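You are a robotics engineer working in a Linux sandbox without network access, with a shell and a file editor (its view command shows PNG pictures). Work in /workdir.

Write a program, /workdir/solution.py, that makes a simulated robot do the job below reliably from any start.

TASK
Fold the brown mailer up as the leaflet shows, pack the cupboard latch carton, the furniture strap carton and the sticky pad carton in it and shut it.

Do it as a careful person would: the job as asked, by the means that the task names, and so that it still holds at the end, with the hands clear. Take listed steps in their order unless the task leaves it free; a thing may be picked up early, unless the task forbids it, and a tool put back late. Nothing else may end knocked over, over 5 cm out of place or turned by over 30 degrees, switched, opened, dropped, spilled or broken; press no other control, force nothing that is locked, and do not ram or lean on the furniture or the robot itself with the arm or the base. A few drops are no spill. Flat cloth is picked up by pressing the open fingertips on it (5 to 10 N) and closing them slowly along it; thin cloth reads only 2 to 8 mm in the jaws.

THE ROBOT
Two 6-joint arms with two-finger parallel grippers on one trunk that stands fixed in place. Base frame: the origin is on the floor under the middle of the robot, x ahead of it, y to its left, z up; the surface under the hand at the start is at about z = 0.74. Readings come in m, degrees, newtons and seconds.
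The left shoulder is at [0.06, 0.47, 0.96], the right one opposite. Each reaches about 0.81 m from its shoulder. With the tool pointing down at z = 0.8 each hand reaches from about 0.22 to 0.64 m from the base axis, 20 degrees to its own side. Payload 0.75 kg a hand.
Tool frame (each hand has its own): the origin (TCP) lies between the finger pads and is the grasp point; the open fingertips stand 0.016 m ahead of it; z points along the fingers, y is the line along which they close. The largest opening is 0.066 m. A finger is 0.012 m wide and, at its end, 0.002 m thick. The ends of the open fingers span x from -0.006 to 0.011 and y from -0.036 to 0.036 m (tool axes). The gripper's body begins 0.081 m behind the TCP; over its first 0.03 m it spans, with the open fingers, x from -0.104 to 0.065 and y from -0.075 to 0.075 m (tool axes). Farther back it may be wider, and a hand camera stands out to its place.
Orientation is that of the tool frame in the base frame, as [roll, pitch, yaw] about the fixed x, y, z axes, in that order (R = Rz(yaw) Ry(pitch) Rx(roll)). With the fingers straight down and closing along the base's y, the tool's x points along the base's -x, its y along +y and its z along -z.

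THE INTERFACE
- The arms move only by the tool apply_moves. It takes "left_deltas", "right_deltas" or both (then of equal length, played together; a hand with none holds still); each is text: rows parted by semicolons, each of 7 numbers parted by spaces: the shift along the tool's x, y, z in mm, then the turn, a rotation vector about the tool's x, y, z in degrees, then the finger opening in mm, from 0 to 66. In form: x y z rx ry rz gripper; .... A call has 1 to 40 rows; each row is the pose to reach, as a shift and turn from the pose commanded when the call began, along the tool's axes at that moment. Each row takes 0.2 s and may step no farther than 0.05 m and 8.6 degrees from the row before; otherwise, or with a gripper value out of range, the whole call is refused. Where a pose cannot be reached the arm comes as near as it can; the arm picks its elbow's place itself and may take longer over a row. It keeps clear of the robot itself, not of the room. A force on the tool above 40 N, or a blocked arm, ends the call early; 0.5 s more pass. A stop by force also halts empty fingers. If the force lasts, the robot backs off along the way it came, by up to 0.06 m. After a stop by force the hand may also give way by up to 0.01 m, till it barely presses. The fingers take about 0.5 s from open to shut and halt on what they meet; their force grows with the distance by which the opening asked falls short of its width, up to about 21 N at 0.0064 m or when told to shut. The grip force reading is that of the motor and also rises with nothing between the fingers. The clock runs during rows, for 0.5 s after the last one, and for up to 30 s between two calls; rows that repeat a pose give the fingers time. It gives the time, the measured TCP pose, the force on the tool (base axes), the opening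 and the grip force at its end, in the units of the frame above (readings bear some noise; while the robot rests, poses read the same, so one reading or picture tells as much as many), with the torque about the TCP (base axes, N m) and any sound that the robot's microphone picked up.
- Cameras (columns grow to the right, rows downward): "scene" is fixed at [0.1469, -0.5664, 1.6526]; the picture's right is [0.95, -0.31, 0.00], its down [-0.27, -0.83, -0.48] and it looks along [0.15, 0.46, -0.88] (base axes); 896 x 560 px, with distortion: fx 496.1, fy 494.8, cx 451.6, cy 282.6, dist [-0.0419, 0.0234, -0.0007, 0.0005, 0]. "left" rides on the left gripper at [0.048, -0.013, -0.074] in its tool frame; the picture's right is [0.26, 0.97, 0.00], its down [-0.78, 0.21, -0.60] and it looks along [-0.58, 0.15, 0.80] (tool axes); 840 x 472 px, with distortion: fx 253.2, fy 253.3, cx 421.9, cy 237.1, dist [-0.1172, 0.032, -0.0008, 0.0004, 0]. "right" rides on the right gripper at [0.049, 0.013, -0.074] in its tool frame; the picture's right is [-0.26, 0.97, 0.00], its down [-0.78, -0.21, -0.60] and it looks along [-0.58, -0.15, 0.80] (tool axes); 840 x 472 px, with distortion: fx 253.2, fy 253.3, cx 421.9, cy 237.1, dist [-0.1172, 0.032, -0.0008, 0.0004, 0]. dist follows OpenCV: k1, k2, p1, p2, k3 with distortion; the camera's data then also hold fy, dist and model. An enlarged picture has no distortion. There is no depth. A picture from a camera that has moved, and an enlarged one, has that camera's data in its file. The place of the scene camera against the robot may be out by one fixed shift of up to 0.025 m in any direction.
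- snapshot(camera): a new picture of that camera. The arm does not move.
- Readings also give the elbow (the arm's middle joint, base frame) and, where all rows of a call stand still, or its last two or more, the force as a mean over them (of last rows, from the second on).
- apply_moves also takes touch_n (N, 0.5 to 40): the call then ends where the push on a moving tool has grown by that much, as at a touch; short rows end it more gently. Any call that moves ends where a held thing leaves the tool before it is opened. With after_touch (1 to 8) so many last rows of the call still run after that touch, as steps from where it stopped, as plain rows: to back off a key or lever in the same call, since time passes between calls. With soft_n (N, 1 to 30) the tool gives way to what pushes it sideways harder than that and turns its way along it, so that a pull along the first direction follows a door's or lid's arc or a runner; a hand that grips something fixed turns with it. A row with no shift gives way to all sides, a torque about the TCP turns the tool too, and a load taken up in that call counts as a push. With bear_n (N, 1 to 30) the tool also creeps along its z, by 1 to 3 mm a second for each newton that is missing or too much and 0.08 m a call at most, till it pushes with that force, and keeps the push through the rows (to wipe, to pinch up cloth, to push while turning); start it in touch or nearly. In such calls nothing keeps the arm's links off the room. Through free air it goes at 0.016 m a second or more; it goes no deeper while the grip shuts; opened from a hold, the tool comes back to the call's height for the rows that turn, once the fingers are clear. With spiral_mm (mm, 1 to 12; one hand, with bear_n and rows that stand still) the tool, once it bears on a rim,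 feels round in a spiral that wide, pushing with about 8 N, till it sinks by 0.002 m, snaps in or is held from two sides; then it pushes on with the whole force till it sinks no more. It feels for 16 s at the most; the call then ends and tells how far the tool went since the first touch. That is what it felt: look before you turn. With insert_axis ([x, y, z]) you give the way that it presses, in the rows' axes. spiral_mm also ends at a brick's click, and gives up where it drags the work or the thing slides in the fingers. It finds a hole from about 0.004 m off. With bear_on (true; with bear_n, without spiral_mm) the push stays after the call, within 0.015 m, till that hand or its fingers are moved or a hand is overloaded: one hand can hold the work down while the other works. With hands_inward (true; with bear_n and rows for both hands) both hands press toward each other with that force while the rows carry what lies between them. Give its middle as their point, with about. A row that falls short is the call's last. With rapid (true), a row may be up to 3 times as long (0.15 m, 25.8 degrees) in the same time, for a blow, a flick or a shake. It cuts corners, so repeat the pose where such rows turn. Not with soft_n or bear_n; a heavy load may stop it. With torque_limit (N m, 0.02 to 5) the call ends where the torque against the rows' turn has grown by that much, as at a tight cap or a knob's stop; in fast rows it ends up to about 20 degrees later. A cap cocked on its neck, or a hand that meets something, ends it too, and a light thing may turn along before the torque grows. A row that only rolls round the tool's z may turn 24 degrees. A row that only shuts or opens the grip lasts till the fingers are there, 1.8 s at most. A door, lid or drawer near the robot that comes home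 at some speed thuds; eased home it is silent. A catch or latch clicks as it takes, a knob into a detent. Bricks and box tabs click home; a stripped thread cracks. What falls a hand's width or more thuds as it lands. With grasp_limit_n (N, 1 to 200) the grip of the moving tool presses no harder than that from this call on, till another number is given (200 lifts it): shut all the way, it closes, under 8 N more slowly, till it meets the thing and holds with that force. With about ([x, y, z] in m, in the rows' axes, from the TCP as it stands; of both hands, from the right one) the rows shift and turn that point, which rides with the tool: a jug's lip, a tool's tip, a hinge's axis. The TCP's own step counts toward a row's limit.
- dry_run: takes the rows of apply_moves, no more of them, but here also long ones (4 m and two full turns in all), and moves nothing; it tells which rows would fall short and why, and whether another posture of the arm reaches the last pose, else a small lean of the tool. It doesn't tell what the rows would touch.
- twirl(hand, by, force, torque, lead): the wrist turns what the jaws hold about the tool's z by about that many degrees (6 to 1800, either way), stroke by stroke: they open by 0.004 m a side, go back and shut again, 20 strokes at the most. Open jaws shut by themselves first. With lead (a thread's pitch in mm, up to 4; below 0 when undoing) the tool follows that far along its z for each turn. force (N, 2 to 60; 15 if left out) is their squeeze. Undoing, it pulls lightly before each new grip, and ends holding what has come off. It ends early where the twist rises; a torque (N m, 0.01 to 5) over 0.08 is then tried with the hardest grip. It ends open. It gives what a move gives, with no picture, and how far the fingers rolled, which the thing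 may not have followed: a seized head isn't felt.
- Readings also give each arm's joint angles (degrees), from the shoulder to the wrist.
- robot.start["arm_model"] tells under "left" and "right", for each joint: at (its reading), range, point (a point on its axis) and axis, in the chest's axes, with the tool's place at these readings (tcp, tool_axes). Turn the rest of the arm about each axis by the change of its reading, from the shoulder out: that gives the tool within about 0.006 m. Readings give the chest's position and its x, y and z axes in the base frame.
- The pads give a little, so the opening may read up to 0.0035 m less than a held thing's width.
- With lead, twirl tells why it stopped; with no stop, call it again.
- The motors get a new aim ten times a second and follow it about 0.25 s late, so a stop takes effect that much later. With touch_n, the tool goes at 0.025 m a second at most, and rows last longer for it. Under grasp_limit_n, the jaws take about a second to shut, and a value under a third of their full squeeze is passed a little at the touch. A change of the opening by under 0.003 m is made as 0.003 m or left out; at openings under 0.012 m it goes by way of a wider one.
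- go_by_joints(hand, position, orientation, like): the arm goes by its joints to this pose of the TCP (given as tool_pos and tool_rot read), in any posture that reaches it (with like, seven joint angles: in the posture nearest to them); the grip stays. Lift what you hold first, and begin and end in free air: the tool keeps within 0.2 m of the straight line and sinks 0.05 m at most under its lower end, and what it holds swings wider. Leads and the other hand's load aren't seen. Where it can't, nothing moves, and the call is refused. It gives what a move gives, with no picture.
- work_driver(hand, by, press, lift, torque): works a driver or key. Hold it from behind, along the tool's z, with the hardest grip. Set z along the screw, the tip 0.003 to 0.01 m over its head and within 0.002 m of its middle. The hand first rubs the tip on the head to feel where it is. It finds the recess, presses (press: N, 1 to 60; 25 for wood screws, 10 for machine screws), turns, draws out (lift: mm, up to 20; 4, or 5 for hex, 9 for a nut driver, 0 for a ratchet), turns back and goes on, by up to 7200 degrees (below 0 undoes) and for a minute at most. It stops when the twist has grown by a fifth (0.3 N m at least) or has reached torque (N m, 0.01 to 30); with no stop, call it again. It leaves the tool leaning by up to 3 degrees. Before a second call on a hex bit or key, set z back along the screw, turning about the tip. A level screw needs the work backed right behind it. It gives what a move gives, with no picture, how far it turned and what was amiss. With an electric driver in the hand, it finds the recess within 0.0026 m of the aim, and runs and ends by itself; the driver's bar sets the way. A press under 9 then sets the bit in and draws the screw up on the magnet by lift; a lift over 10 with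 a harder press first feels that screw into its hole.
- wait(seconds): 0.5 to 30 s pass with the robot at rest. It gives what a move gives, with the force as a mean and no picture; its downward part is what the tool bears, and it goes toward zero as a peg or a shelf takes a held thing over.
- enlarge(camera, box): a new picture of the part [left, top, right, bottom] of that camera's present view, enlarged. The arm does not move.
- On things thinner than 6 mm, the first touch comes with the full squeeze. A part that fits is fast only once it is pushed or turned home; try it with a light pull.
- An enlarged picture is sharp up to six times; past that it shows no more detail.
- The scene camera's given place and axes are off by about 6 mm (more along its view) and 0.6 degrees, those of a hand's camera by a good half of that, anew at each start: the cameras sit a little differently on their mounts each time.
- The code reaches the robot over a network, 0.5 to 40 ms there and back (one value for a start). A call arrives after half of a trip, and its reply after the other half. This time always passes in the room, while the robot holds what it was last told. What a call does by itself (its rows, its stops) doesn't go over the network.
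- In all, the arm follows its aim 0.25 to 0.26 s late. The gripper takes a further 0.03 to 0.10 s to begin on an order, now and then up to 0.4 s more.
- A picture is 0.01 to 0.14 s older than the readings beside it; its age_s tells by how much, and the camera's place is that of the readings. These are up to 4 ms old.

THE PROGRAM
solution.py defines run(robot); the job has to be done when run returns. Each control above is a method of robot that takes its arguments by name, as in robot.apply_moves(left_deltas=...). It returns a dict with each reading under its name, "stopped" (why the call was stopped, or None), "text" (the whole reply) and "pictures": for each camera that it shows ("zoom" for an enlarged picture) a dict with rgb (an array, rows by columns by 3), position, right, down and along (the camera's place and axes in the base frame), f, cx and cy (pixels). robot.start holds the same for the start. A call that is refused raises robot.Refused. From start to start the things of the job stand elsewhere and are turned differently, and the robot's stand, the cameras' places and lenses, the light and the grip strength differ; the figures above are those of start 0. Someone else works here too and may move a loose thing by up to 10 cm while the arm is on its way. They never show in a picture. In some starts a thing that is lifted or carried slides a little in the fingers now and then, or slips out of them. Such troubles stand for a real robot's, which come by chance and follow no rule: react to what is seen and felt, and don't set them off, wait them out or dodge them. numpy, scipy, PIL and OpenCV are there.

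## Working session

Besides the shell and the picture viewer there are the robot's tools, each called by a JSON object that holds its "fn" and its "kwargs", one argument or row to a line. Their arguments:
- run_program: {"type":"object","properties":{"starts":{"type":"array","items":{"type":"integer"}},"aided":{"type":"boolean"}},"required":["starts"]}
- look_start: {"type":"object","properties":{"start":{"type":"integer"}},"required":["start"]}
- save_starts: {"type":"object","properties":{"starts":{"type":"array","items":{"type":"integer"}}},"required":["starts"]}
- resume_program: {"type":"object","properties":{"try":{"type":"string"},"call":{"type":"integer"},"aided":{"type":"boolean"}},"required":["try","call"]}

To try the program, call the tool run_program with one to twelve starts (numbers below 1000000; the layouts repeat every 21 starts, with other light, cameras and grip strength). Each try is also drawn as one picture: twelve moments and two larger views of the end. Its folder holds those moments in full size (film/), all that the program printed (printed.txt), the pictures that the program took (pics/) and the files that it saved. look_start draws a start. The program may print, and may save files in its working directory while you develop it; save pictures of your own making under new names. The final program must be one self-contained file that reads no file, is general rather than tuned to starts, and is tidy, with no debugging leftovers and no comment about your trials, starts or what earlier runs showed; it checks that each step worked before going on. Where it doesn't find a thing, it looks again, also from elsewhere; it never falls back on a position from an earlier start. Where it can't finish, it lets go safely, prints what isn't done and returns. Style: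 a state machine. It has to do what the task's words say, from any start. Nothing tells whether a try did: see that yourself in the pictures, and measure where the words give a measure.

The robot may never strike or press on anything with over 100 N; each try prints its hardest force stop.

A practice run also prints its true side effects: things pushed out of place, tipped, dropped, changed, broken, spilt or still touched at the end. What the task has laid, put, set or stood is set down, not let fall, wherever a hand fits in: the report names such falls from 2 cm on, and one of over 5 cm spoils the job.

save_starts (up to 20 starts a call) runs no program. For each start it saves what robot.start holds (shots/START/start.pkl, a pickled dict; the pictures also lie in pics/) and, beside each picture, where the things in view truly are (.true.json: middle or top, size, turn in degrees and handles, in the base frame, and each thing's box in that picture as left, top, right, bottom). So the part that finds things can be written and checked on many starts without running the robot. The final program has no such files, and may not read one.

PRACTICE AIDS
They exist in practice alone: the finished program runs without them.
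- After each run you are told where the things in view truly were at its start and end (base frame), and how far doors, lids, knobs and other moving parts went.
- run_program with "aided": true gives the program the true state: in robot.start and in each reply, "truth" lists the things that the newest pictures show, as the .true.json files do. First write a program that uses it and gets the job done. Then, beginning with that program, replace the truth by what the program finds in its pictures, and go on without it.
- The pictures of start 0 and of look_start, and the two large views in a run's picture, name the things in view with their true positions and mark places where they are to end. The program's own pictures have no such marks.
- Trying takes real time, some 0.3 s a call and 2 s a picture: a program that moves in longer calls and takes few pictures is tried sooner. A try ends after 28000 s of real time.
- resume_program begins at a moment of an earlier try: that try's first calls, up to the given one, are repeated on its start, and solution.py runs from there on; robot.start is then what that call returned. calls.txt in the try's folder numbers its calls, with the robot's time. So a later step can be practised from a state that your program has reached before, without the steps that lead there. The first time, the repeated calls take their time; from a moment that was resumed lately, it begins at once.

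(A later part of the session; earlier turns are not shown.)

```bash
cd /workdir/dev; sed -n 1,420p job.py
```

```text
# ---------------------------------------------------------------- plans

# Where the mailer's base is put: while it is flat, while its walls are folded, and while its lid is worked on.
FLAT_PLACE, WALL_PLACE, LID_PLACE = on_table(294, 0, 0), on_table(400, 0, 0), on_table(335, 0, 0)
WORK_WIDTH, WORK_DEPTH = 305, 600

# Poses of the left hand (x, y, z, yaw and leans); the right hand mirrors them.
LOOKOUTS = [(290, 270, 1000, 180, 14, 0), (400, 330, 930, 180, 14, 0), (300, 150, 1020, 180, 14, -12)]
ROUGH_SIGHTS = [(340, 90, 840, 120, 0, 5), (300, 60, 890, 170, -5, 0), (400, 120, 850, 60, 15, 0), (350, 160, 870, 100, 0, -15),
                (320, 100, 820, 130, 10, 25)]
FINE_SIGHTS = [(340, 90, 830, 120, 0, 5), (380, 40, 800, 130, -15, 20), (300, 120, 790, 90, 0, 25), (440, 80, 800, 10, 10, 10),
               (280, 30, 800, 190, 15, 5), (330, 60, 790, 40, -10, 15), (370, 140, 810, 180, 0, 45)]

ENDS = {"back": 1, "front": -1}
WALLS = [f"{end} wall" for end in ENDS]
SLIDE_SPOTS = [(0, 190), (35, 190), (190, 110), (90, 115), (150, 60)]

# While a wall swings up by its ear: the wall's angle, the ear's angle, and how far the hand rises above the ear's crease.
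SWING_STOPS = (0, 30, 60, 90, 110, 130, 150)
SWING_EAR = {"back": (50, 42, 25, 0, -25, -48, -62), "front": (50, 42, 25, 0, -25, -45, -55)}
SWING_RISE = {"back": (15,) * 7, "front": (0, 10, 24, 29, 29, 29, 29)}

# The angles of a side's three creases: rolled in, sprung out again, raised and flat.
ROLLED, SPRUNG, RAISED, FLAT = (90.0, 93.0, 87.0), (50.0, 55.0, 60.0), (45.0, 10.0, 10.0), (0.0, 0.0, 0.0)

# Corners of the gripper's rail, camera and counterweight, from the fingertips.
GRIPPER = np.array([(x, y * s, -z) for xs, y, zs in (((-22, 18), 75, (81, 110)), ((25, 65), 22, (90, 125)), ((-107, -30), 22, (116, 156)))
                    for x in xs for z in zs for s in (1, 0, -1)])
STAND_FRONT, STAND_TOP, FOOT_RADIUS = 170, 833, 100
CARTON_GRIP, FULL_GRIP, PINCH_DEPTH = 9, 200, 9.5


def side_creases(arm):
    return [f"{arm.name} {part}" for part in ("outer wall", "wall top", "inner wall")]


def gap(points, others):
    """The least level distance between two sets of points."""
    return cKDTree(points[:, :2]).query(others[:, :2])[0].min()


def gap_to_blank(carton, pose):
    outline = np.float32(OUTLINE)
    return -max(cv2.pointPolygonTest(outline, (p[0], p[1]), True) for p in pose.inverse()(carton.footprint()))


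def room_to_stand(pose, side):
    """How far a gripper keeps from the robot's stand and from its arm's foot."""
    points = pose(GRIPPER)
    to_stand = np.hypot(np.maximum(points[:, 0] - STAND_FRONT, 0), np.maximum(points[:, 2] - STAND_TOP, 0))
    return min(to_stand.min(), (np.linalg.norm(points[:, :2] - (60, 470 * side), axis=1) - FOOT_RADIUS).min())


class Grasp:
    """A hand's pose on a carton, in the carton's frame, and its opening before it shuts."""

    def __init__(self, pose, opening, upright):
        self.pose, self.opening, self.upright = pose, opening, upright


def grasps(arm, carton, others):
    """Ways to take a carton across its width that the arm can reach, the plainest first."""
    length, width, height = carton.size
    found = []
    for lean, tilt, end, along, opening in itertools.product(
            (0, 12, -12, 24, -24), (0, 7, -7), (1, -1), (0, 0.16, -0.16), (min(66, width + 22), width + 9)):
        held = Pose((along * length, 0, height - PINCH_DEPTH), turn((tilt, lean, 0)) @ tool_axes(Z, end * X))
        pose = carton.pose * held
        q = arm.joints_for(pose, vec(40, 0, 100, 0, 70, 0))
        if q is None or (q < JOINT_LOW + 8).any() or (q > JOINT_HIGH - 4).any() or room_to_stand(pose, arm.side) < 10:
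            continue
        tips = pose([(x, y * (opening / 2 + 2), 0) for x in (-6, 6) for y in (1, -1)])
        blocked = any((np.abs(other.pose.inverse()(tips)[:, :2]) < other.size[:2] / 2 + 2).all(1).any() for other in others)
        cost = 100 * blocked + abs(lean) + 3 * abs(tilt) + 30 * abs(along) + 4 * (opening < width + 10) + abs(q[5]) / 100
        found.append((cost, Grasp(held, opening, lean == tilt == 0)))
    return [grasp for _, grasp in sorted(found, key=lambda item: item[0])]


# ---------------------------------------------------------------- skills

class Hands:
    """What the two hands can see and do."""

    def __init__(self, robot):
        self.robot, self.motion = robot, Motion(robot)
        self.arms = self.left, self.right = [self.motion.arms[name] for name in SIDE]
        self.box, self.cartons, self.packed, self.rounds = None, {}, [], []

    def other(self, arm):
        return self.right if arm is self.left else self.left

    # ---- moving

    def go(self, arm, *ways, step=25.0, **options):
        """A move through free air."""
        self.motion.move({arm: ways}, step, **options)

    def work(self, arm, *ways, step=10.0, **options):
        """A move in touch with something."""
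        self.motion.move({arm: ways}, step, free=False, **options)

    def travel(self, poses):
        """Takes each hand, open, to a pose in the clear: it first gets there and then turns, if it can."""
        paths = {}
        for arm, pose in poses.items():
            there = Way(pose, 66, roomy=True)
            options = [[Pose(pose.p, arm.goal.R), there], [Pose(arm.goal.p * (1, 1, 0) + pose.p[2] * Z, arm.goal.R), there], [there]]
            paths[arm] = next((ways for ways in options if self.motion.reaches(arm, *ways)), None)
            if paths[arm] is None:
                self.motion.swing(arm, pose, vec(50, 0, 100, 0, 70, 0))
                paths[arm] = [there]
        self.motion.move(paths, 35)

    def stand_by(self, *arms):
        """Puts the hands beside the mailer, with their cameras on it."""
        x, y = np.clip(self.box.pose.p[:2] - (15, 0), (280, -80), (400, 80))
        self.travel({arm: Pose((x, y + 235 * arm.side, 905), tool_axes((0, 0.3 * arm.side, 1), arm.side * Y)) for arm in arms or self.arms})

    def release(self, arm, back=80):
        """Stops pushing, opens the fingers if they pinch something and draws the hand back along itself."""
        pose, pinching = arm.pose, arm.opening < arm.width - 1
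        ways = [Way(pose, push=(0, 0, 0))] + [Way(opening=min(66, arm.width + 28), dwell=2)] * int(pinching)
        for distance in (back, back / 2, 0):
            if self.motion.reaches(arm, *ways, pose * Pose(-distance * Z)):
                return self.work(arm, *ways, pose * Pose(-distance * Z), step=15)

    def pinch(self, arm, way, what, least=1.0, most=4.0, step=10.0):
        """Shuts the fingers and checks by their opening that they hold the card."""
        self.work(arm, way, Way(opening=0, dwell=2), step=step)
        self.check_pinch(arm, what, least, most)

    @staticmethod
    def check_pinch(arm, what, least=1.0, most=4.0):
        if not least < arm.width < most:
            raise Trouble(f"the {arm.name} hand does not hold the {what}")

    # ---- seeing

    def view(self, arm):
        return View(self.robot.snapshot(camera=arm.name)["pictures"][arm.name], arm.camera_pose(), (arm.eye, arm.width))

    def scene(self):
        return View(self.robot.snapshot(camera="scene")["pictures"]["scene"])

    def look(self, arms=None, reach=8, seek=None, loose=None, guesses=({},)):
        """Fits the mailer's model to the hand cameras' pictures: its place within `reach`, the creases in `seek` within the spans
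        given and those in `loose` by a little, from each guess at the angles. Where it is not there, it is sought farther off."""
        sights, fits = [Sight(self.view(arm), arm.hue) for arm in arms or self.arms], []
        for radius in (0, reach, 40, 130):
            fits += [fit_mailer(sights, self.box.bent(guess), radius, seek or {}, loose or {}) for guess in guesses]
            box, met, tried = max(fits, key=lambda fit: fit[1] - 0.35 * fit[2] - 0.3 * np.linalg.norm(fit[0].pose.p - self.box.pose.p))
            if radius and met > 0.55 * max(tried, 60):
                break
        if met < 0.35 * max(tried, 60):
            raise Trouble("the mailer is not seen where it should be")
        self.box.pose, self.box.angles = box.pose, box.angles

    def look_in_place(self, arms=None, **options):
        """Like look, for a hand that is already close to the mailer."""
        before = self.box.pose
        self.look(arms, **options)
        if np.linalg.norm(self.box.pose.p - before.p) > 25 or abs(wrap(self.box.pose.yaw - before.yaw)) > 12:
            raise Trouble("the mailer has moved")

    def expect(self, name, low, high):
        if not low <= self.box.angles[name] <= high:
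            raise Trouble(f"the {name} stands at {self.box.angles[name]:.0f} degrees")

    def lookouts(self):
        """Pictures of the table from one lookout after another."""
        for x, y, z, yaw, lean_x, lean_y in LOOKOUTS:
            self.travel({arm: Pose((x, y * arm.side, z), grip_axes(yaw, lean_x, lean_y * arm.side)) for arm in self.arms})
            yield [self.view(arm) for arm in self.arms]

    def find_cartons(self, names):
        """Finds the cartons on the table, from more lookouts till each is seen whole."""
        seen = {name: [] for name in names}
        for views in self.lookouts():
            for name in names:
                seen[name] += filter(None, (seek_carton(view, name) for view in views))
            if all(any(carton.misfit < 3 for carton in seen[name]) for name in names):
                break
        for name in names:
            found = min(seen[name], key=lambda carton: carton.misfit, default=None) or seek_carton(self.scene(), name)
            if found is None:
                raise Trouble(f"the {name} is not in view")
            self.cartons[name] = found

    def measure_arms(self, poses):
        """Looks at the flat blank from several poses, and fits the arms' errors and the blank's place to what is seen."""
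        sights = []
        for arm in self.arms:
            views = []
            for x, y, z, yaw, lean_x, lean_y in poses:
                way = Way(Pose((x, y * arm.side + self.box.pose.p[1] / 2, z), grip_axes(yaw * arm.side, lean_x, lean_y * arm.side)), 66)
                if self.motion.reaches(arm, way):
                    self.go(arm, way, step=35)
                    views.append((self.view(arm), arm.joints))
            self.stand_by(arm)
            own = [(arm, q, *seen) for view, q in views for seen in [blank_from(view, self.box)] if seen]
            eye = fit_eye(arm, [view for view, _ in views]) if len(own) >= 3 else None
            if eye is None:
                raise Trouble(f"the {arm.name} camera does not see the flat mailer well enough")
            arm.eye, arm.hue, sights = eye, card_hue([view for view, _ in views], self.box), sights + own
        errors, pose, misfits = calibrate(self.arms, self.rounds + [(self.box.pose, sights)])
        if np.percentile(misfits, 75) > 3:
            raise Trouble("the views of the flat mailer do not agree")
        self.rounds.append((pose, sights))
        self.box.pose, (self.left.calibration, self.right.calibration) = pose, errors

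    # ---- holding and moving the mailer

    def slide(self, target, within, within_angle):
        """Slides the mailer over the table under both hands' fingertips till it lies near the target."""
        for _ in range(6):
            start = self.box.pose
            d = target.minus(start)
            if np.linalg.norm(d[:2]) < within and abs(d[5]) < within_angle:
                return
            path = [start.nudged(d * np.r_[min(1, 3 * t) if d[0] < 0 else t, [t] * 5]) for t in np.linspace(0, 1, 7)]
            spots = SLIDE_SPOTS[:2] if self.box.angles["back wall"] > 20 else SLIDE_SPOTS
            tracks = {}
            for arm in self.arms:
                options = [[Pose(pose((u, v * arm.side, CARD)), tool_axes((0.2, 0, 1), arm.side * Y)) for pose in path] for u, v in spots]
                tracks[arm] = next((track for track in options if min(p.p[0] for p in track) > 252 and self.motion.reaches(arm, *track)), None)
                if tracks[arm] is None:
                    raise Trouble(f"the {arm.name} hand cannot reach the mailer")
            self.motion.move({arm: [Way(track[0].shifted(70 * Z), 66)] for arm, track in tracks.items()}, 35)
            self.look()
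            if np.linalg.norm(self.box.pose.p - start.p) > 12:
                continue
            self.motion.move({arm: [Way(track[0].shifted(8 * Z), 0, step=25), Way(track[0], step=4), Way(push=-12 * Z)]
                              for arm, track in tracks.items()}, free=False)
            self.motion.move({arm: [Way(b, push=6 * unit(b.p - a.p + 1e-6) - 12 * Z) for a, b in zip(track, track[1:])]
                              for arm, track in tracks.items()}, 8, free=False)
            self.motion.move({arm: [Way(arm.pose, push=(0, 0, 0)), arm.pose.shifted(50 * Z)] for arm in self.arms}, 15, free=False)
            self.box.pose = start.nudged(0.8 * d)
            self.stand_by()
            self.look(reach=12 + 0.3 * np.linalg.norm(d[:2]) + abs(d[5]))
        raise Trouble("the mailer does not slide to its place")

    def hold_base(self, arm, u, v, force=18, lean=0.2, camera=1):
        """Presses the shut fingers on card that lies flat; v counts toward the hand's own side, and so does its camera."""
        def at(back, v, z):
            return self.box.pose * Pose((u - back, v * arm.side, z), tool_axes((0, lean * arm.side, 1), camera * arm.side * Y))

        self.go(arm, Way(at(15, max(v, 230), 140), roomy=True), Way(at(10, v, 110), 66), step=35)
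        self.look_in_place()
        self.go(arm, Way(at(10, v, 100), 0, dwell=1), at(0, v, 70), at(0, v, 10), step=30)
        self.work(arm, Way(at(0, v, CARD), step=4), Way(push=-force * Z))

    def lift_off(self, arm):
        """Takes a holding hand up out of the mailer and to its side."""
        self.work(arm, Way(arm.pose, push=(0, 0, 0)), arm.pose.shifted(20 * Z), Way(arm.pose.shifted((-8, 0, 100)), step=30))

    def hold_ears(self, arm):
        """Presses down on both ears of the hand's side, which draws the front and back walls upright."""
        side = arm.side

        def on(share, up=0, **more):
            box = self.box.bent({f"{end} wall": (1 - share) * self.box.angles[f"{end} wall"] + 90 * share for end in ENDS})
            tips = np.array([box.panel(f"{arm.name} {end} ear")((113.5 * sign, 131 * side, CARD / 2)) for end, sign in ENDS.items()])
            axes = box.pose.R @ tool_axes((0, 0.3 * side, 1), -side * Y)
            return Way(Pose(tips.mean(0) + up * Z, axes), min(66, np.linalg.norm(tips[0] - tips[1]) - 1.7), **more)

        self.go(arm, Way(on(0, 80).pose.shifted((-15, 130 * side, 0)), roomy=True), on(0, 60), step=35)
        self.look_in_place(loose={name: 4 for end in ENDS for name in (f"{end} wall", f"{arm.name} {end} ear")})
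        self.go(arm, on(0, 10, dwell=2))
        self.motion.settle(arm)
        self.work(arm, on(0, -1, push=-2 * Z), on(0.5, push=-4 * Z), on(1, push=-8 * Z), Way(push=-18 * Z), step=2)
        self.box.angles.update(dict.fromkeys(WALLS, 85.0))

    def hold_side(self, arm, target=None):
        """Pinches the finished side wall, takes the mailer to the target by it, and presses it on the table."""
        def at(pose, z, v=90):
            return pose * Pose((-22 - 0.35 * (z - 52), v * arm.side, z), tool_axes((-0.35, 0, 1), X))

        self.go(arm, Way(at(self.box.pose, 140, 190), roomy=True), Way(at(self.box.pose, 110), 66), step=35)
        self.look_in_place()
        self.go(arm, Way(at(self.box.pose, 100), 40), at(self.box.pose, 52))
        self.pinch(arm, Way(), "side wall", 6, 12)
        if target:
            self.work(arm, at(target, 52), step=15)
            self.box.pose = target
        self.work(arm, Way(push=-12 * Z))

    def hold_top(self, arm):
        """Presses on top of a side wall from outside, clear of the lid's way."""
        def at(v, z):
            return self.box.pose * Pose((0, v * arm.side, z), tool_axes((0, 0.75 * arm.side, 1), -X))

        self.go(arm, Way(at(170, 140), roomy=True), at(115, 105), step=35)
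        self.look_in_place()
        self.go(arm, Way(at(90.5, 80), 0, dwell=2))
        self.motion.settle(arm)
        self.work(arm, Way(at(90.5, 71), step=4), Way(push=-15 * Z))

    # ---- folding

    def lift_edge(self, arm, creases, u, v, top):
        """Bends up a flap that lies flat, by the friction of one fingertip on its edge, so that the edge stays off the table."""
        self.go(arm, Way(self.box.pose * Pose((u, (v - 18) * arm.side, 50), tool_axes((0, 0.15 * arm.side, 1), -X)), 50, roomy=True), step=35)
        self.look_in_place()
        base, name = self.box.pose, creases[-1]
        out = base.R @ Y * arm.side

        def at(angle, beyond, z, **more):
            edge = self.box.bent(dict.fromkeys(creases, angle / len(creases))).panel(name)((u, (v + beyond) * arm.side, z))
            axes = base.R @ rot_x(-arm.side * (8 + angle / 3)) @ tool_axes(Z, -X)
            return Way(finger_at(edge, axes, 50, out), 50, **more)

        self.go(arm, at(0, 6, 30), at(0, 6, 10))
        self.motion.settle(arm)
        self.work(arm, at(0, 6, 0, step=3), Way(push=-5 * Z))
        self.work(arm, at(0, 0, 0, push=-6 * out - 4 * Z, step=2), Way(push=-6 * out - 2 * Z, dwell=1))
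        for angle in range(10, top + 1, 10):
            self.work(arm, at(angle, 0, 1, push=-6 * (out * cos(angle) + Z * sin(angle))), step=5)
        self.work(arm, at(top, 8, 1, push=(0, 0, 0)), at(45, 30, 1))
        self.box.angles.update(dict.fromkeys(creases, 18 / len(creases)))
        self.look_in_place([arm], seek={name: 21}, loose=dict.fromkeys(creases, 5))
        if self.box.panel(name)((u, v * arm.side, 0))[2] < TABLE + 7:
            raise Trouble(f"the {name} did not come up")

    def swing_wall(self, arm, end):
        """Pinches the root of a wall's ear and swings the wall well past upright, so that it stays up."""
        box, holder, side, sign = self.box, self.other(arm), arm.side, ENDS[end]
        wall, ear, radius = f"{end} wall", f"{arm.name} {end} ear", 47

        def fork(angle, opening=0, out=9, z=CARD / 2, **more):
            rise = np.interp(angle, SWING_STOPS, SWING_RISE[end])
            panel = box.bent({wall: angle, ear: np.interp(angle, SWING_STOPS, SWING_EAR[end])}).panel(ear)
            axes = tool_axes((sign * sin(rise), side * cos(rise), 0), -X)
            return Way(panel * Pose((sign * (56.5 + radius), side * (90 + out), z), axes), opening, **more)

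        def bending(angle, inward=0):
            axes = box.bent({wall: angle}).panel(wall).R
            return axes[:, 2] * (1.8 * angle + 24) / radius - sign * inward * axes[:, 0]

        def under(beyond, below):
            panel = box.bent({ear: np.interp(start, SWING_STOPS, SWING_EAR[end])}).panel(ear)
            point = edge() + panel.R @ (0, side * beyond, -below)
            return Way(finger_at(np.maximum(point, (-np.inf, -np.inf, TABLE + 2.5)), fork(start).pose.R, 36, -panel.R[:, 2]), 36)

        def edge():
            return box.panel(ear)((sign * (56.5 + radius), side * 141.5, 0))

        self.hold_base(holder, -30 if end == "back" else -17, 15, lean=0.15)
        if edge()[2] < TABLE + 7:
            self.lift_edge(arm, [ear], 101 * sign, 141.5, 50)
        start = max(0.0, box.angles[wall])
        self.go(arm, Way(under(45, 7).pose, 36, roomy=True), under(12, 7))
        self.motion.settle(arm, within=1.2)
        self.work(arm, under(-11, 7), fork(start, 30, 32, 15), fork(start, 14, 22, 6), fork(start, 14, 9, 6), step=7)
        self.pinch(arm, fork(start), ear)
        box.angles[wall] = 45.0
        self.work(arm, *[fork(a, push=bending(a)) for a in range(10, 91, 10) if a > start])
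        self.check_pinch(arm, ear)
        box.angles[wall], radius = 90.0, np.clip(arm.pose.p[2] - TABLE - CARD / 2, 35, 50)
        if end == "back":
            holding = WALL_PLACE * box.pose.inverse() * holder.goal
            box.pose = WALL_PLACE
            self.work(holder, Way(push=5 * unit(holding.p - holder.goal.p) - 9 * Z))
            self.motion.move({holder: [holding, Way(push=-12 * Z)], arm: [fork(90, push=bending(90))]}, 10, free=False)
            self.look(reach=20)
        self.work(arm, fork(92, push=bending(92, 6)))
        self.lift_off(holder)
        on_flap = box.pose * Pose((0, -210 * side, CARD), tool_axes((0, -0.38 * side, 1), -side * Y))
        self.go(holder, on_flap.shifted((-30, 0, 90)), on_flap.shifted(8 * Z), step=35)
        self.work(holder, Way(on_flap, step=4), Way(push=-16 * Z))
        self.work(arm, *[fork(a, push=bending(a, 4)) for a in np.linspace(92, 135, 6)[1:]])
        self.work(arm, fork(143, push=bending(143, 2) - 4 * Z), fork(150, push=bending(150, 2) - 10 * Z))
        box.angles[wall] = 80.0
        self.work(arm, *[fork(a, push=bending(a) * (a - 80) / 70) for a in range(140, 79, -10)])
        self.work(arm, fork(80, 36, dwell=2), fork(80, 36).pose * Pose(-85 * Z), step=15)
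        self.lift_off(holder)

    def fold_ear(self, arm, end):
        """Sweeps an ear in against its wall and pinches it flat there, so that it springs back to a right angle."""
        side, sign, name = arm.side, ENDS[end], f"{arm.name} {end} ear"
        wall = self.box.panel(f"{end} wall")

        def at(y, z, opening, late=0.0, back=0, **more):
            rise, height = (33 - 10 * late, 18 + 20 * late) if end == "back" else (43, 18)
            axes = wall.R @ tool_axes((sign * sin(rise), side * cos(rise), 0), -X)
            point = wall((sign * (56.5 + height), side * (90 + y), z)) - back * axes[:, 2]
            return Way(finger_at(point, axes, opening, wall.R[:, 2]), opening, **more)

        behind = min(-12, 52 * sin(self.box.angles[name]) - 16)
        self.go(arm, Way(Pose(self.box.pose((0, 230 * side, 110)), at(0, 0, 0).pose.R), 0, roomy=True, step=35),
                at(38, behind, 0, back=70), at(38, behind, 0))
        self.work(arm, at(38, 8, 0), at(30, 22, 0), at(17, 29, 0), at(13, 34, 44, step=3.5), at(0, 37, 46))
        self.work(arm, at(-16, 30, 35, 0.4), at(-25, 18, 22, 1))
        self.work(arm, at(-25, CARD / 2, 0, 1), Way(dwell=2), step=8)
        self.work(arm, at(-20, 30, 36, 1, dwell=1), at(0, 37, 46, 1), at(0, 37, 46, 1, back=90), step=15)
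        self.box.angles[name] = 90.0

    def raise_side(self, arm):
        """Gets a finger under the edge of a side flap, and bends the flap up till it stays well off the table."""
        box, side = self.box, arm.side
        outer, top, inner = side_creases(arm)

        def at(angle, beyond, below):
            point = box.bent({outer: angle}).panel(inner)((-3, side * (234.8 + beyond), -below))
            axes = box.pose.R @ rot_x(-side * 30) @ tool_axes(Z, -X)
            return Way(finger_at(np.maximum(point, (-np.inf, -np.inf, TABLE + 2.5)), axes, 40, box.pose.R @ Y * side), 40)

        if box.panel(inner)((0, 234.8 * side, 0))[2] < TABLE + 7:
            self.lift_edge(arm, [top, inner], -3, 234.8, 60)
        start = box.angles[outer]
        self.go(arm, Way(at(start, 15, 0).pose.shifted(30 * Z), 40, roomy=True), at(start, 15, 9))
        self.motion.settle(arm, within=1.5)
        self.work(arm, at(start, -12, 9), *[at(angle, -14, 6) for angle in (8, 20, 32, 44, 56) if angle > start], step=8)
        self.work(arm, at(45, -8, 14), at(32, 30, 14), box.pose * Pose((-3, 250 * side, 105), tool_axes((0, 0.7 * side, 1), -X)), step=15)
        box.angles[outer] = 20.0
        self.look_in_place([arm], seek={outer: 24}, loose={top: 3, inner: 6})
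        self.expect(outer, 10, 70)

    def roll_side(self, arm):
```

```bash
cd /workdir/dev; sed -n 420,843p job.py
```

```text
    def roll_side(self, arm):
        """Stands a raised side flap up, rolls it over the ears and presses its tabs into the slots of the base."""
        box, side, base = self.box, arm.side, self.box.pose
        outer, top, inner = side_creases(arm)
        out, clicks = base.R @ Y * side, self.motion.clicks

        def axes(lean, forward=0.0):
            return base.R @ rot_x(-side * lean) @ tool_axes((-forward, 0, 1), -X)

        def pusher(angle):
            panel = box.bent({outer: angle, top: 10, inner: 25}).panel(inner)
            return Way(finger_at(panel((-3, side * (183.1 - angle / 15), 0)), axes(48), 24, -out), 24)

        def fork(v, z, opening, lean, inward=0, down=0, **more):
            pose = finger_at(base((-3, side * v, z)), axes(lean, 0.4 * min(1, 1.2 - lean / 40)), opening, out)
            return Way(pose, opening, push=-inward * out - down * Z, **more)

        _, v, z = base.inverse()(box.panel(inner)((0, side * 234.8, 0))) * (1, side, 1)
        if box.angles[top] + box.angles[inner] > 70:
            self.go(arm, Way(fork(200, 100, 0, 48).pose, 24, roomy=True), fork(170, 42, 24, 48))
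            self.work(arm, fork(125, 46, 24, 48), fork(105, 60, 24, 48))
        else:
            self.go(arm, Way(fork(v + 28, z + 25, 0, 48).pose, 0, roomy=True))
            self.work(arm, fork(v + 12, z - 19, 0, 48), fork(v - 8, z - 19, 0, 48), fork(min(v - 8, 190), 55, 0, 48),
                      fork(min(v - 8, 160), 62, 0, 48), step=12)
            self.work(arm, *map(pusher, (55, 67, 79, 90)))
        self.work(arm, fork(94.8, 64, 24, 48, 7, dwell=1), step=4)
        self.work(arm, fork(94.8, 56, 24, 48, 6, 8), fork(94.8, 45, 24, 48, 4, 14, dwell=1), step=3)
        box.angles.update(zip(side_creases(arm), ROLLED))
        self.work(arm, fork(95.5, 45, 36, 25), fork(97, 32, 42, 5), fork(97, 21, 42, 5), step=6)
        self.work(arm, fork(95.5, 21, 28, 5), fork(94.5, 21, 14, 5), fork(90, 21, 0, 5, dwell=3), step=3)
        self.work(arm, fork(90, 21, 0, -5, dwell=1), step=3)
        if self.motion.clicks < clicks + 2:
            self.work(arm, fork(90, 21, 0, 0), fork(90, 14, 0, 0, 0, 14, dwell=1), step=3, grasp_limit_n=CARTON_GRIP)
        self.work(arm, Way(arm.pose, push=(0, 0, 0)), fork(99, 20, 22, 0, dwell=2), fork(104, 20, 36, 0), fork(104, 90, 36, 0),
                  grasp_limit_n=FULL_GRIP)
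        self.go(arm, fork(100, 100, 0, 0), fork(90, 100, 0, 48), fork(79, 82, 0, 48), step=20)
        self.work(arm, fork(79, 71, 0, 48, 0, 3), fork(79, 68, 0, 48, 0, 18, dwell=1), step=3)
        self.work(arm, Way(arm.pose, push=(0, 0, 0)), fork(85, 100, 0, 48), fork(150, 120, 0, 48))

    def fold_tuck(self, arm):
        """Pinches the tuck flap, folds it over and bends the lid back with it, clear of the opening."""
        box, side = self.box, arm.side

        def fork(lid, tuck, opening=0, back=0, force=0.0, **more):
            bent = box.bent({"lid": lid, "tuck flap": tuck})
            flap = bent.panel("tuck flap")
            pose = flap * Pose((279.3, 62 * side, CARD / 2), tool_axes((0.36, side, 0), X)) * Pose(-back * Z)
            return Way(pose, opening, push=force * unit(bent.hinge("lid")[0] - flap((279.3, 0, CARD / 2))), **more)

        lid, tuck = box.angles["lid"], box.angles["tuck flap"]
        self.go(arm, fork(lid, tuck, 40, 110, roomy=True, step=30), fork(lid, tuck, 40), step=15)
        self.pinch(arm, fork(lid, tuck), "tuck flap")
        box.angles.update({"lid": -20.0, "tuck flap": 40.0})
        self.work(arm, *[fork(min(lid, -t / 3), t, force=t / 20) for t in (10, 20, 40, 60, 75, 90, 100, 110, 120, 130) if t > tuck])
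        self.check_pinch(arm, "tuck flap")
        self.work(arm, fork(-50, 115, force=3), *[fork(a, 100) for a in (-65, -75, -85)], step=12)
        box.angles.update({"lid": -42.0, "tuck flap": 68.0})
        self.work(arm, *[fork(*pair) for pair in np.linspace((-85, 100), (-42, 68), 5)[1:]],
                  fork(-42, 68, 40, dwell=2), fork(-42, 68, 40, 110), step=12)

    def fold_wing(self, arm):
        """Swings a wing of the lid in by its edge, then pinches it flat on the lid, so that it springs back to a right angle."""
        box, side, name, lid = self.box, arm.side, f"{arm.name} lid wing", self.box.panel("lid")
        slant = np.clip(69 + box.angles["lid"], 15, 38)

        def fork(angle, opening=0, back=0, force=0.0, **more):
            wing = box.bent({name: angle}).panel(name)
            pose = wing * Pose((188, 126 * side, CARD / 2), tool_axes((sin(slant), side * cos(slant), 0), -X)) * Pose(-back * Z)
            return Way(pose, opening, push=force * wing.R[:, 2], **more)

        def at(angle, radius, opening, back=0, force=0.0, **more):
            axes = lid.R @ tool_axes((0.27, side, 0), -X)
            point = lid((178, side * (82 + radius * cos(angle)), CARD / 2 + radius * sin(angle))) - back * axes[:, 2]
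            return Way(finger_at(point, axes, opening, lid.R[:, 2]), opening, push=force * lid.R @ (0, -side * sin(angle), cos(angle)), **more)

        start = box.angles[name]
        if start < 40:
            self.go(arm, fork(start, 40, 60, roomy=True, step=30), fork(start, 40), step=15)
            self.pinch(arm, fork(start), name)
            box.angles[name] = 58.0
            self.work(arm, *[fork(a, force=0.3 + a / 60) for a in np.linspace(start, 112, 9)[1:]])
            self.work(arm, fork(90, force=1), fork(62), fork(62, 30, dwell=2), fork(62, 30, 40), step=15)
        self.go(arm, at(40, 46, 54, 50, roomy=True), at(40, 46, 54), step=20)
        self.work(arm, at(65, 44, 54), at(90, 43, 54, force=1), at(117, 40, 44, force=1.5), at(145, 36, 28, force=1.5))
        self.work(arm, at(180, 30, 0, dwell=2), step=8)
        self.work(arm, at(125, 42, 44, dwell=1), at(90, 44, 54), at(60, 50, 54, 70), step=15)
        box.angles[name] = 90.0

    def bring_lid_over(self, arm):
        """Pushes the lid from behind over the opening, so that it stays leaning forward."""
        box, side = self.box, arm.side
        axes = box.pose.R @ tool_axes((0.2, side, 0.55), Z)

        def on(angle, behind=2, v=58, force=0.0):
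            lid = box.bent({"lid": angle}).panel("lid")
            return Way(Pose(lid((212, side * v, -behind)), axes), 0, push=force * lid.R[:, 2])

        start = box.angles["lid"]
        self.go(arm, Way(Pose(box.pose((0, side * 190, 150)), axes), roomy=True), on(start, 32, 150), on(start, 32))
        box.angles["lid"] = 32.0
        self.work(arm, on(start / 2, 10, force=0.5), *[on(a, 5 if a < 10 else 2, force=1 + a / 80) for a in (0, 15, 30, 45, 60, 70, 78) if a > start], step=12)
        self.work(arm, on(60), on(45), on(30), on(22), on(22, v=170), step=12)

    def close_lid(self, arm):
        """With one finger on the lid and one on the tuck flap, leads the flap in behind the front wall and presses the lid home."""
        box, side, base = self.box, arm.side, self.box.pose

        def fork(lid, tuck, forces=(0, 0), on_lid=40, off=0, spread=False, **more):
            bent = box.bent({"lid": lid, "tuck flap": tuck})
            panels = bent.panel("lid"), bent.panel("tuck flap")
            back, front = (base.inverse()(panel((235.3 + d, 20 * side, -off))) for panel, d in zip(panels, (-on_lid, 35)))
            front = back - 62 * vec(cos(15), 0, sin(15)) if spread else front
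            axes = tool_axes(np.cross(unit(back - front), Y) + 0.35 * side * Y, side * Y)
            return Way(base * Pose((back + front) / 2, axes), min(66, np.linalg.norm(back - front)),
                       push=sum(force * panel.R[:, 2] for force, panel in zip(forces, panels)), **more)

        lid, tuck = box.angles["lid"], box.angles["tuck flap"]
        self.go(arm, fork(lid, tuck, off=25, roomy=True), fork(lid, tuck, off=5))
        self.work(arm, fork(lid + 4, tuck + 6, (0.5, 0.5)), step=8)
        self.work(arm, fork(43, 90, (1, 2)), fork(45, 105, (1, 3)), fork(46, 120, (1.2, 4), dwell=1), step=8)
        self.work(arm, fork(56, 120, (1.6, 4)), step=8)
        self.work(arm, fork(67, 114, (2, 3.5)), step=8)
        self.work(arm, fork(67, 104, (2, 1.5)), fork(68, 100, (2, 0), 30, spread=True), step=8)
        box.angles.update({"lid": 90.0, "tuck flap": 90.0})
        self.work(arm, fork(80, 90, (3, 0), 25, spread=True), fork(90, 90, (4, 0), 22, spread=True), step=8)
        self.work(arm, fork(91, 90, (12, 0), 22, spread=True, dwell=1), step=8)
        self.work(arm, fork(90, 90, (0, 0), 22, spread=True), fork(90, 90, (0, 0), 22, 50, spread=True))

    # ---- cartons

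    def loose_cartons(self, but=None):
        return [carton for name, carton in self.cartons.items() if name != but and name not in self.packed]

    def arm_for(self, carton):
        return self.left if carton.pose.p[1] > 0 else self.right

    def approach(self, arm, name):
        """Brings the open hand over a carton and looks at it from there, till it lies where the hand is aimed. Gives the grasp."""
        for _ in range(4):
            carton = self.cartons[name]
            for grasp in grasps(arm, carton, self.loose_cartons(name)):
                pose = carton.pose * grasp.pose
                hover = pose.shifted(50 * Z + 25 * pose.R[:, 0] * (1, 1, 0))
                ways = [Way(Pose(arm.goal.p * (1, 1, 0) + max(arm.goal.p[2], hover.p[2] + 30) * Z, arm.goal.R)),
                        Way(hover.shifted(30 * Z), 66, roomy=True), hover]
                if self.motion.reaches(arm, *ways, pose):
                    break
            else:
                raise Trouble(f"the {name} is out of reach")
            self.go(arm, *ways, step=35)
            seen = seek_carton(self.view(arm), name)
            if seen is None or seen.misfit > 5:
                self.find_cartons([name])
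                continue
            facing = carton.pose.yaw + wrap(seen.pose.yaw - carton.pose.yaw, 180)
            self.cartons[name] = Carton(name, Pose(seen.pose.p, rot_z(facing)), seen.size)
            if np.linalg.norm(seen.pose.p - carton.pose.p) < 12 and abs(facing - carton.pose.yaw) < 10 and (seen.size == carton.size).all():
                return grasp
        raise Trouble(f"the {name} does not stay where it is seen")

    def pick(self, arm, name, grasp):
        """Takes a carton and lifts it a little."""
        carton = self.cartons[name]
        pose = carton.pose * grasp.pose
        self.go(arm, Way(pose.shifted(22 * Z), grasp.opening, dwell=1))
        self.motion.settle(arm, within=1.2)
        self.work(arm, pose, step=6)
        if arm.pose.p[2] > pose.p[2] + 4:
            raise Trouble(f"the fingers came down on something beside the {name}")
        self.work(arm, Way(opening=0, dwell=4), grasp_limit_n=CARTON_GRIP)
        self.check_carton(arm, name)
        self.carry(arm, name, pose.shifted(25 * Z), step=10)

    def check_carton(self, arm, name):
        if abs(arm.width - CARTONS[name][0][1] + 1) > 4:
            raise Trouble(f"the {arm.name} hand does not hold the {name}")

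    def carry(self, arm, name, *ways, step=20.0):
        self.work(arm, *ways, step=step, carrying=True)
        self.check_carton(arm, name)

    def set_down(self, arm, name, pose, spare):
        """Lowers the hand to a pose, opens it by `spare` and lifts it."""
        self.carry(arm, name, Way(pose.shifted(12 * Z), step=10), pose, step=4)
        self.work(arm, Way(opening=min(66, arm.width + spare), dwell=3), grasp_limit_n=FULL_GRIP)
        self.work(arm, pose.shifted(20 * Z), Way(pose.shifted(80 * Z), step=20), step=6)

    def in_the_way(self, carton):
        foot = carton.footprint()
        return gap_to_blank(carton, self.box.pose) < 12 or ((np.abs(foot[:, 1]) < WORK_WIDTH) & (foot[:, 0] < WORK_DEPTH)).any()

    def parking_place(self, arm, carton):
        """The nearest free place beside the work area, or None."""
        facing = carton.pose.yaw - wrap(carton.pose.yaw, 180)
        spots = [carton.at(on_table(x, (WORK_WIDTH + beyond + carton.size[1] / 2) * arm.side, facing))
                 for x in range(290, 521, 15) for beyond in (15, 35, 55)]
        free = [spot for spot in spots if gap_to_blank(spot, self.box.pose) > 20
                and all(gap(spot.footprint(), other.footprint()) > 22 for other in self.loose_cartons(carton.name))]
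        return min(free, key=lambda spot: abs(spot.pose.p[0] - carton.pose.p[0]) + 3 * abs(spot.pose.p[1]), default=None)

    def park(self, arm, name, grasp):
        """Moves a carton over which the hand hovers to a free place."""
        spot = self.parking_place(arm, self.cartons[name])
        if spot is None:
            raise Trouble(f"there is no free place for the {name}")
        self.pick(arm, name, grasp)
        for pose in (spot.pose, spot.pose * Pose(R=rot_z(180))):
            way = Way((pose * grasp.pose).shifted(25 * Z), roomy=True)
            if self.motion.reaches(arm, way, pose * grasp.pose) and room_to_stand(pose * grasp.pose, arm.side) > 10:
                self.carry(arm, name, way)
                self.cartons[name] = spot.at(pose)
                break
        self.set_down(arm, name, self.cartons[name].pose * grasp.pose, 14)

    def put_in(self, arm, name, grasp):
        """Takes a carton over which the hand hovers and lays it in the mailer, on those already there."""
        floor = CARD + sum(CARTONS[other][0][2] for other in self.packed)
        self.pick(arm, name, grasp)

        def at(v, up):
            place = self.box.pose * Pose((2, v * arm.side, floor + up))
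            return min((place * Pose(R=rot_z(yaw)) * grasp.pose for yaw in (90, -90)), key=lambda pose: -pose.R[1, 0] * arm.side)

        beside = at(220, 100 - floor)
        self.carry(arm, name, Way(beside.shifted(-70 * Z), roomy=True), beside)
        self.look_in_place()
        self.carry(arm, name, at(0, 100 - floor), at(0, 78 - floor))
        self.motion.settle(arm, within=1.0)
        self.set_down(arm, name, at(0, 0 if self.packed else 4), 6)
        self.go(arm, at(0, 125 - floor))

    def lies_inside(self, arm, name):
        """Looks into the mailer for a carton."""
        self.go(arm, Way(self.box.pose * Pose((-5, 60 * arm.side, 120), tool_axes(Z, arm.side * Y)), 66, roomy=True))
        floor = TABLE + CARD + sum(CARTONS[other][0][2] for other in self.packed)
        seen = seek_carton(self.view(arm), name, floor, 3)
        if seen is None:
            return False
        u, v, z = self.box.pose.inverse()(seen.pose(CUBE * seen.size)).T
        return np.abs(u).max() < 50 and np.abs(v).max() < 79 and z.max() < 66


# ---------------------------------------------------------------- the job

class Job(Hands):
    """A state machine. Each state looks, acts and checks its own result; if it fails, the hands let go and it is tried again."""
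    TRIES = 4

    def __init__(self, robot):
        super().__init__(robot)
        self.states = {
            "find the mailer": (self.find_mailer,),
            "clear the table": (self.clear_table,),
            "measure the arms": (self.measure_finely,),
            "fold the back wall": (self.wall, "back"),
            "fold the front wall": (self.wall, "front"),
            "fold the left ears": (self.ears, self.left),
            "fold the right ears": (self.ears, self.right),
            "fold the right side": (self.side, self.right),
            "fold the left side": (self.side, self.left),
            "fold the tuck flap": (self.tuck,),
            "fold the left wing": (self.wing, self.left),
            "fold the right wing": (self.wing, self.right),
            **{f"pack the {name}": (self.pack, name) for name in CARTONS},
            "shut the lid": (self.shut,)}
        self.to_do, self.failures = list(self.states), 0

    def run(self):
        while self.to_do and self.failures < self.TRIES:
            self.step()
        print("not done: " + "; ".join(self.to_do) if self.to_do else "the mailer is folded, packed and shut")

    def step(self):
        """Runs the present state, and goes on to the next if it worked."""
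        state = self.to_do[0]
        action, *arguments = self.states[state]
        try:
            action(*arguments)
        except (Trouble, self.robot.Refused) as trouble:
            print(f"{state}: {trouble}")
            self.failures += 1
            self.recover()
        else:
            self.to_do, self.failures = self.to_do[1:], 0

    def recover(self):
        """Lets go of everything, takes the hands out of the way and makes their aims known again."""
        biases = [arm.bias for arm in self.arms]
        for arm in sorted(self.arms, key=lambda arm: np.linalg.norm(self.motion.push[arm.name])) if self.box else ():
            for action in (self.release, self.stand_by, lambda arm: self.motion.swing(arm, arm.goal)):
                try:
                    action(arm)
                except (Trouble, self.robot.Refused) as trouble:
                    print(f"letting go: {trouble}")
        self.left.bias, self.right.bias = biases

    # ---- states

    def find_mailer(self):
        for arm in self.arms:
            self.motion.swing(arm, Pose((300, 280 * arm.side, 1000), grip_axes(180, 14)), vec(40, 0, 100, 0, 70, 40))
        for views in self.lookouts():
            pose, score = max((seek_blank(view) for view in views + [self.scene()]), key=lambda found: found[1])
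            if score > 0.55:
                self.box = Mailer(pose)
                self.box = seek_base([Sight(view, card_hue([view], self.box)) for view in views], self.box, 50, 10)
                self.measure_arms(ROUGH_SIGHTS)
                return
        raise Trouble("the flat mailer is not in view")

    def clear_table(self):
        """Moves the cartons out of the work area and the blank into its middle."""
        for last in (False, True):
            self.find_cartons(CARTONS)
            for name in sorted(CARTONS, key=lambda name: -abs(self.cartons[name].pose.p[1])):
                carton = self.cartons[name]
                arm = self.arm_for(carton)
                if self.in_the_way(carton) and (last or self.parking_place(arm, carton)):
                    self.park(arm, name, self.approach(arm, name))
            self.stand_by()
            self.look(reach=15)
            self.slide(FLAT_PLACE, 16, 7)

    def measure_finely(self):
        self.look(reach=15)
        self.measure_arms(FINE_SIGHTS)

    def wall(self, end):
        name = f"{end} wall"
        creases = dict(seek={name: 45} | {f"{side} {end} ear": 36 for side in SIDE}, loose={"lid": 3})
        self.look(**creases)
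        if self.box.angles[name] < 68:
            if end == "front":
                self.slide(WALL_PLACE, 30, 9)
            elif self.box.angles[name] < 10:
                self.slide(FLAT_PLACE, 22, 9)
            self.swing_wall(self.left, end)
            self.stand_by()
            self.look(reach=15, **creases)
        self.expect(name, 68, 100)

    def ears(self, arm):
        holder, names = self.other(arm), {end: f"{arm.name} {end} ear" for end in ("front", "back")}
        self.hold_base(holder, -17, 40)
        self.look_in_place(seek=dict.fromkeys(names.values(), 15), loose=dict.fromkeys(WALLS, 3))
        for end, name in names.items():
            if self.box.angles[name] < 75:
                self.fold_ear(arm, end)
        self.stand_by(arm)
        self.lift_off(holder)
        self.stand_by(holder)
        self.look(seek=dict.fromkeys(names.values(), 90), loose=dict.fromkeys(WALLS, 3))
        for name in names.values():
            self.expect(name, 75, 110)

    def side(self, arm):
        holder, creases = self.other(arm), side_creases(arm)
        if self.box.angles[f"{holder.name} outer wall"] < 80:
            self.hold_ears(holder)
        else:
            self.hold_base(holder, -17, 40, lean=0.21, camera=-1)
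        if self.box.angles[creases[0]] < 12:
            self.raise_side(arm)
        self.roll_side(arm)
        self.stand_by(arm)
        self.lift_off(holder)
        self.stand_by(holder)
        self.look(seek={creases[0]: 36} | dict.fromkeys(WALLS, 18), loose=dict.fromkeys(creases, 4),
                  guesses=[dict(zip(creases, angles)) for angles in (ROLLED, SPRUNG, RAISED, FLAT)])
        for name, angle in zip(creases, ROLLED):
            self.expect(name, angle - 12, angle + 12)
        self.box.angles.update(zip(creases, ROLLED))

    def tuck(self):
        self.hold_side(self.right, LID_PLACE)
        self.look_in_place(seek={"lid": 12})
        self.fold_tuck(self.left)
        self.stand_by(self.left)
        self.look_in_place(seek={"lid": 25, "tuck flap": 30})
        self.release(self.right, 70)
        self.stand_by(self.right)
        self.expect("tuck flap", 50, 100)
        self.expect("lid", -65, -30)

    def wing(self, arm):
        holder, name = self.other(arm), f"{arm.name} lid wing"
        self.hold_side(holder, LID_PLACE)
        self.look_in_place(loose={"lid": 3})
        self.fold_wing(arm)
        self.stand_by(arm)
        self.release(holder, 70)
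        self.stand_by(holder)
        self.look(seek={name: 90}, loose={"lid": 3})
        self.expect(name, 78, 110)

    def pack(self, name):
        arm = self.arm_for(self.cartons[name])
        grasp = self.approach(arm, name)
        if not grasp.upright:
            self.park(arm, name, grasp)
            grasp = self.approach(arm, name)
        self.put_in(arm, name, grasp)
        if not self.lies_inside(arm, name):
            raise Trouble(f"the {name} does not lie in the mailer")
        self.packed.append(name)
        self.stand_by()

    def shut(self):
        self.look(loose={"lid": 3})
        self.hold_top(self.right)
        self.bring_lid_over(self.left)
        self.stand_by(self.left)
        self.look_in_place(seek={"lid": 20}, loose={"tuck flap": 5})
        self.close_lid(self.left)
        self.stand_by(self.left)
        self.release(self.right)
        self.stand_by(self.right)
        self.look(seek={"lid": 30})
        self.expect("lid", 86, 96)


def run(robot):
    Job(robot).run()
```

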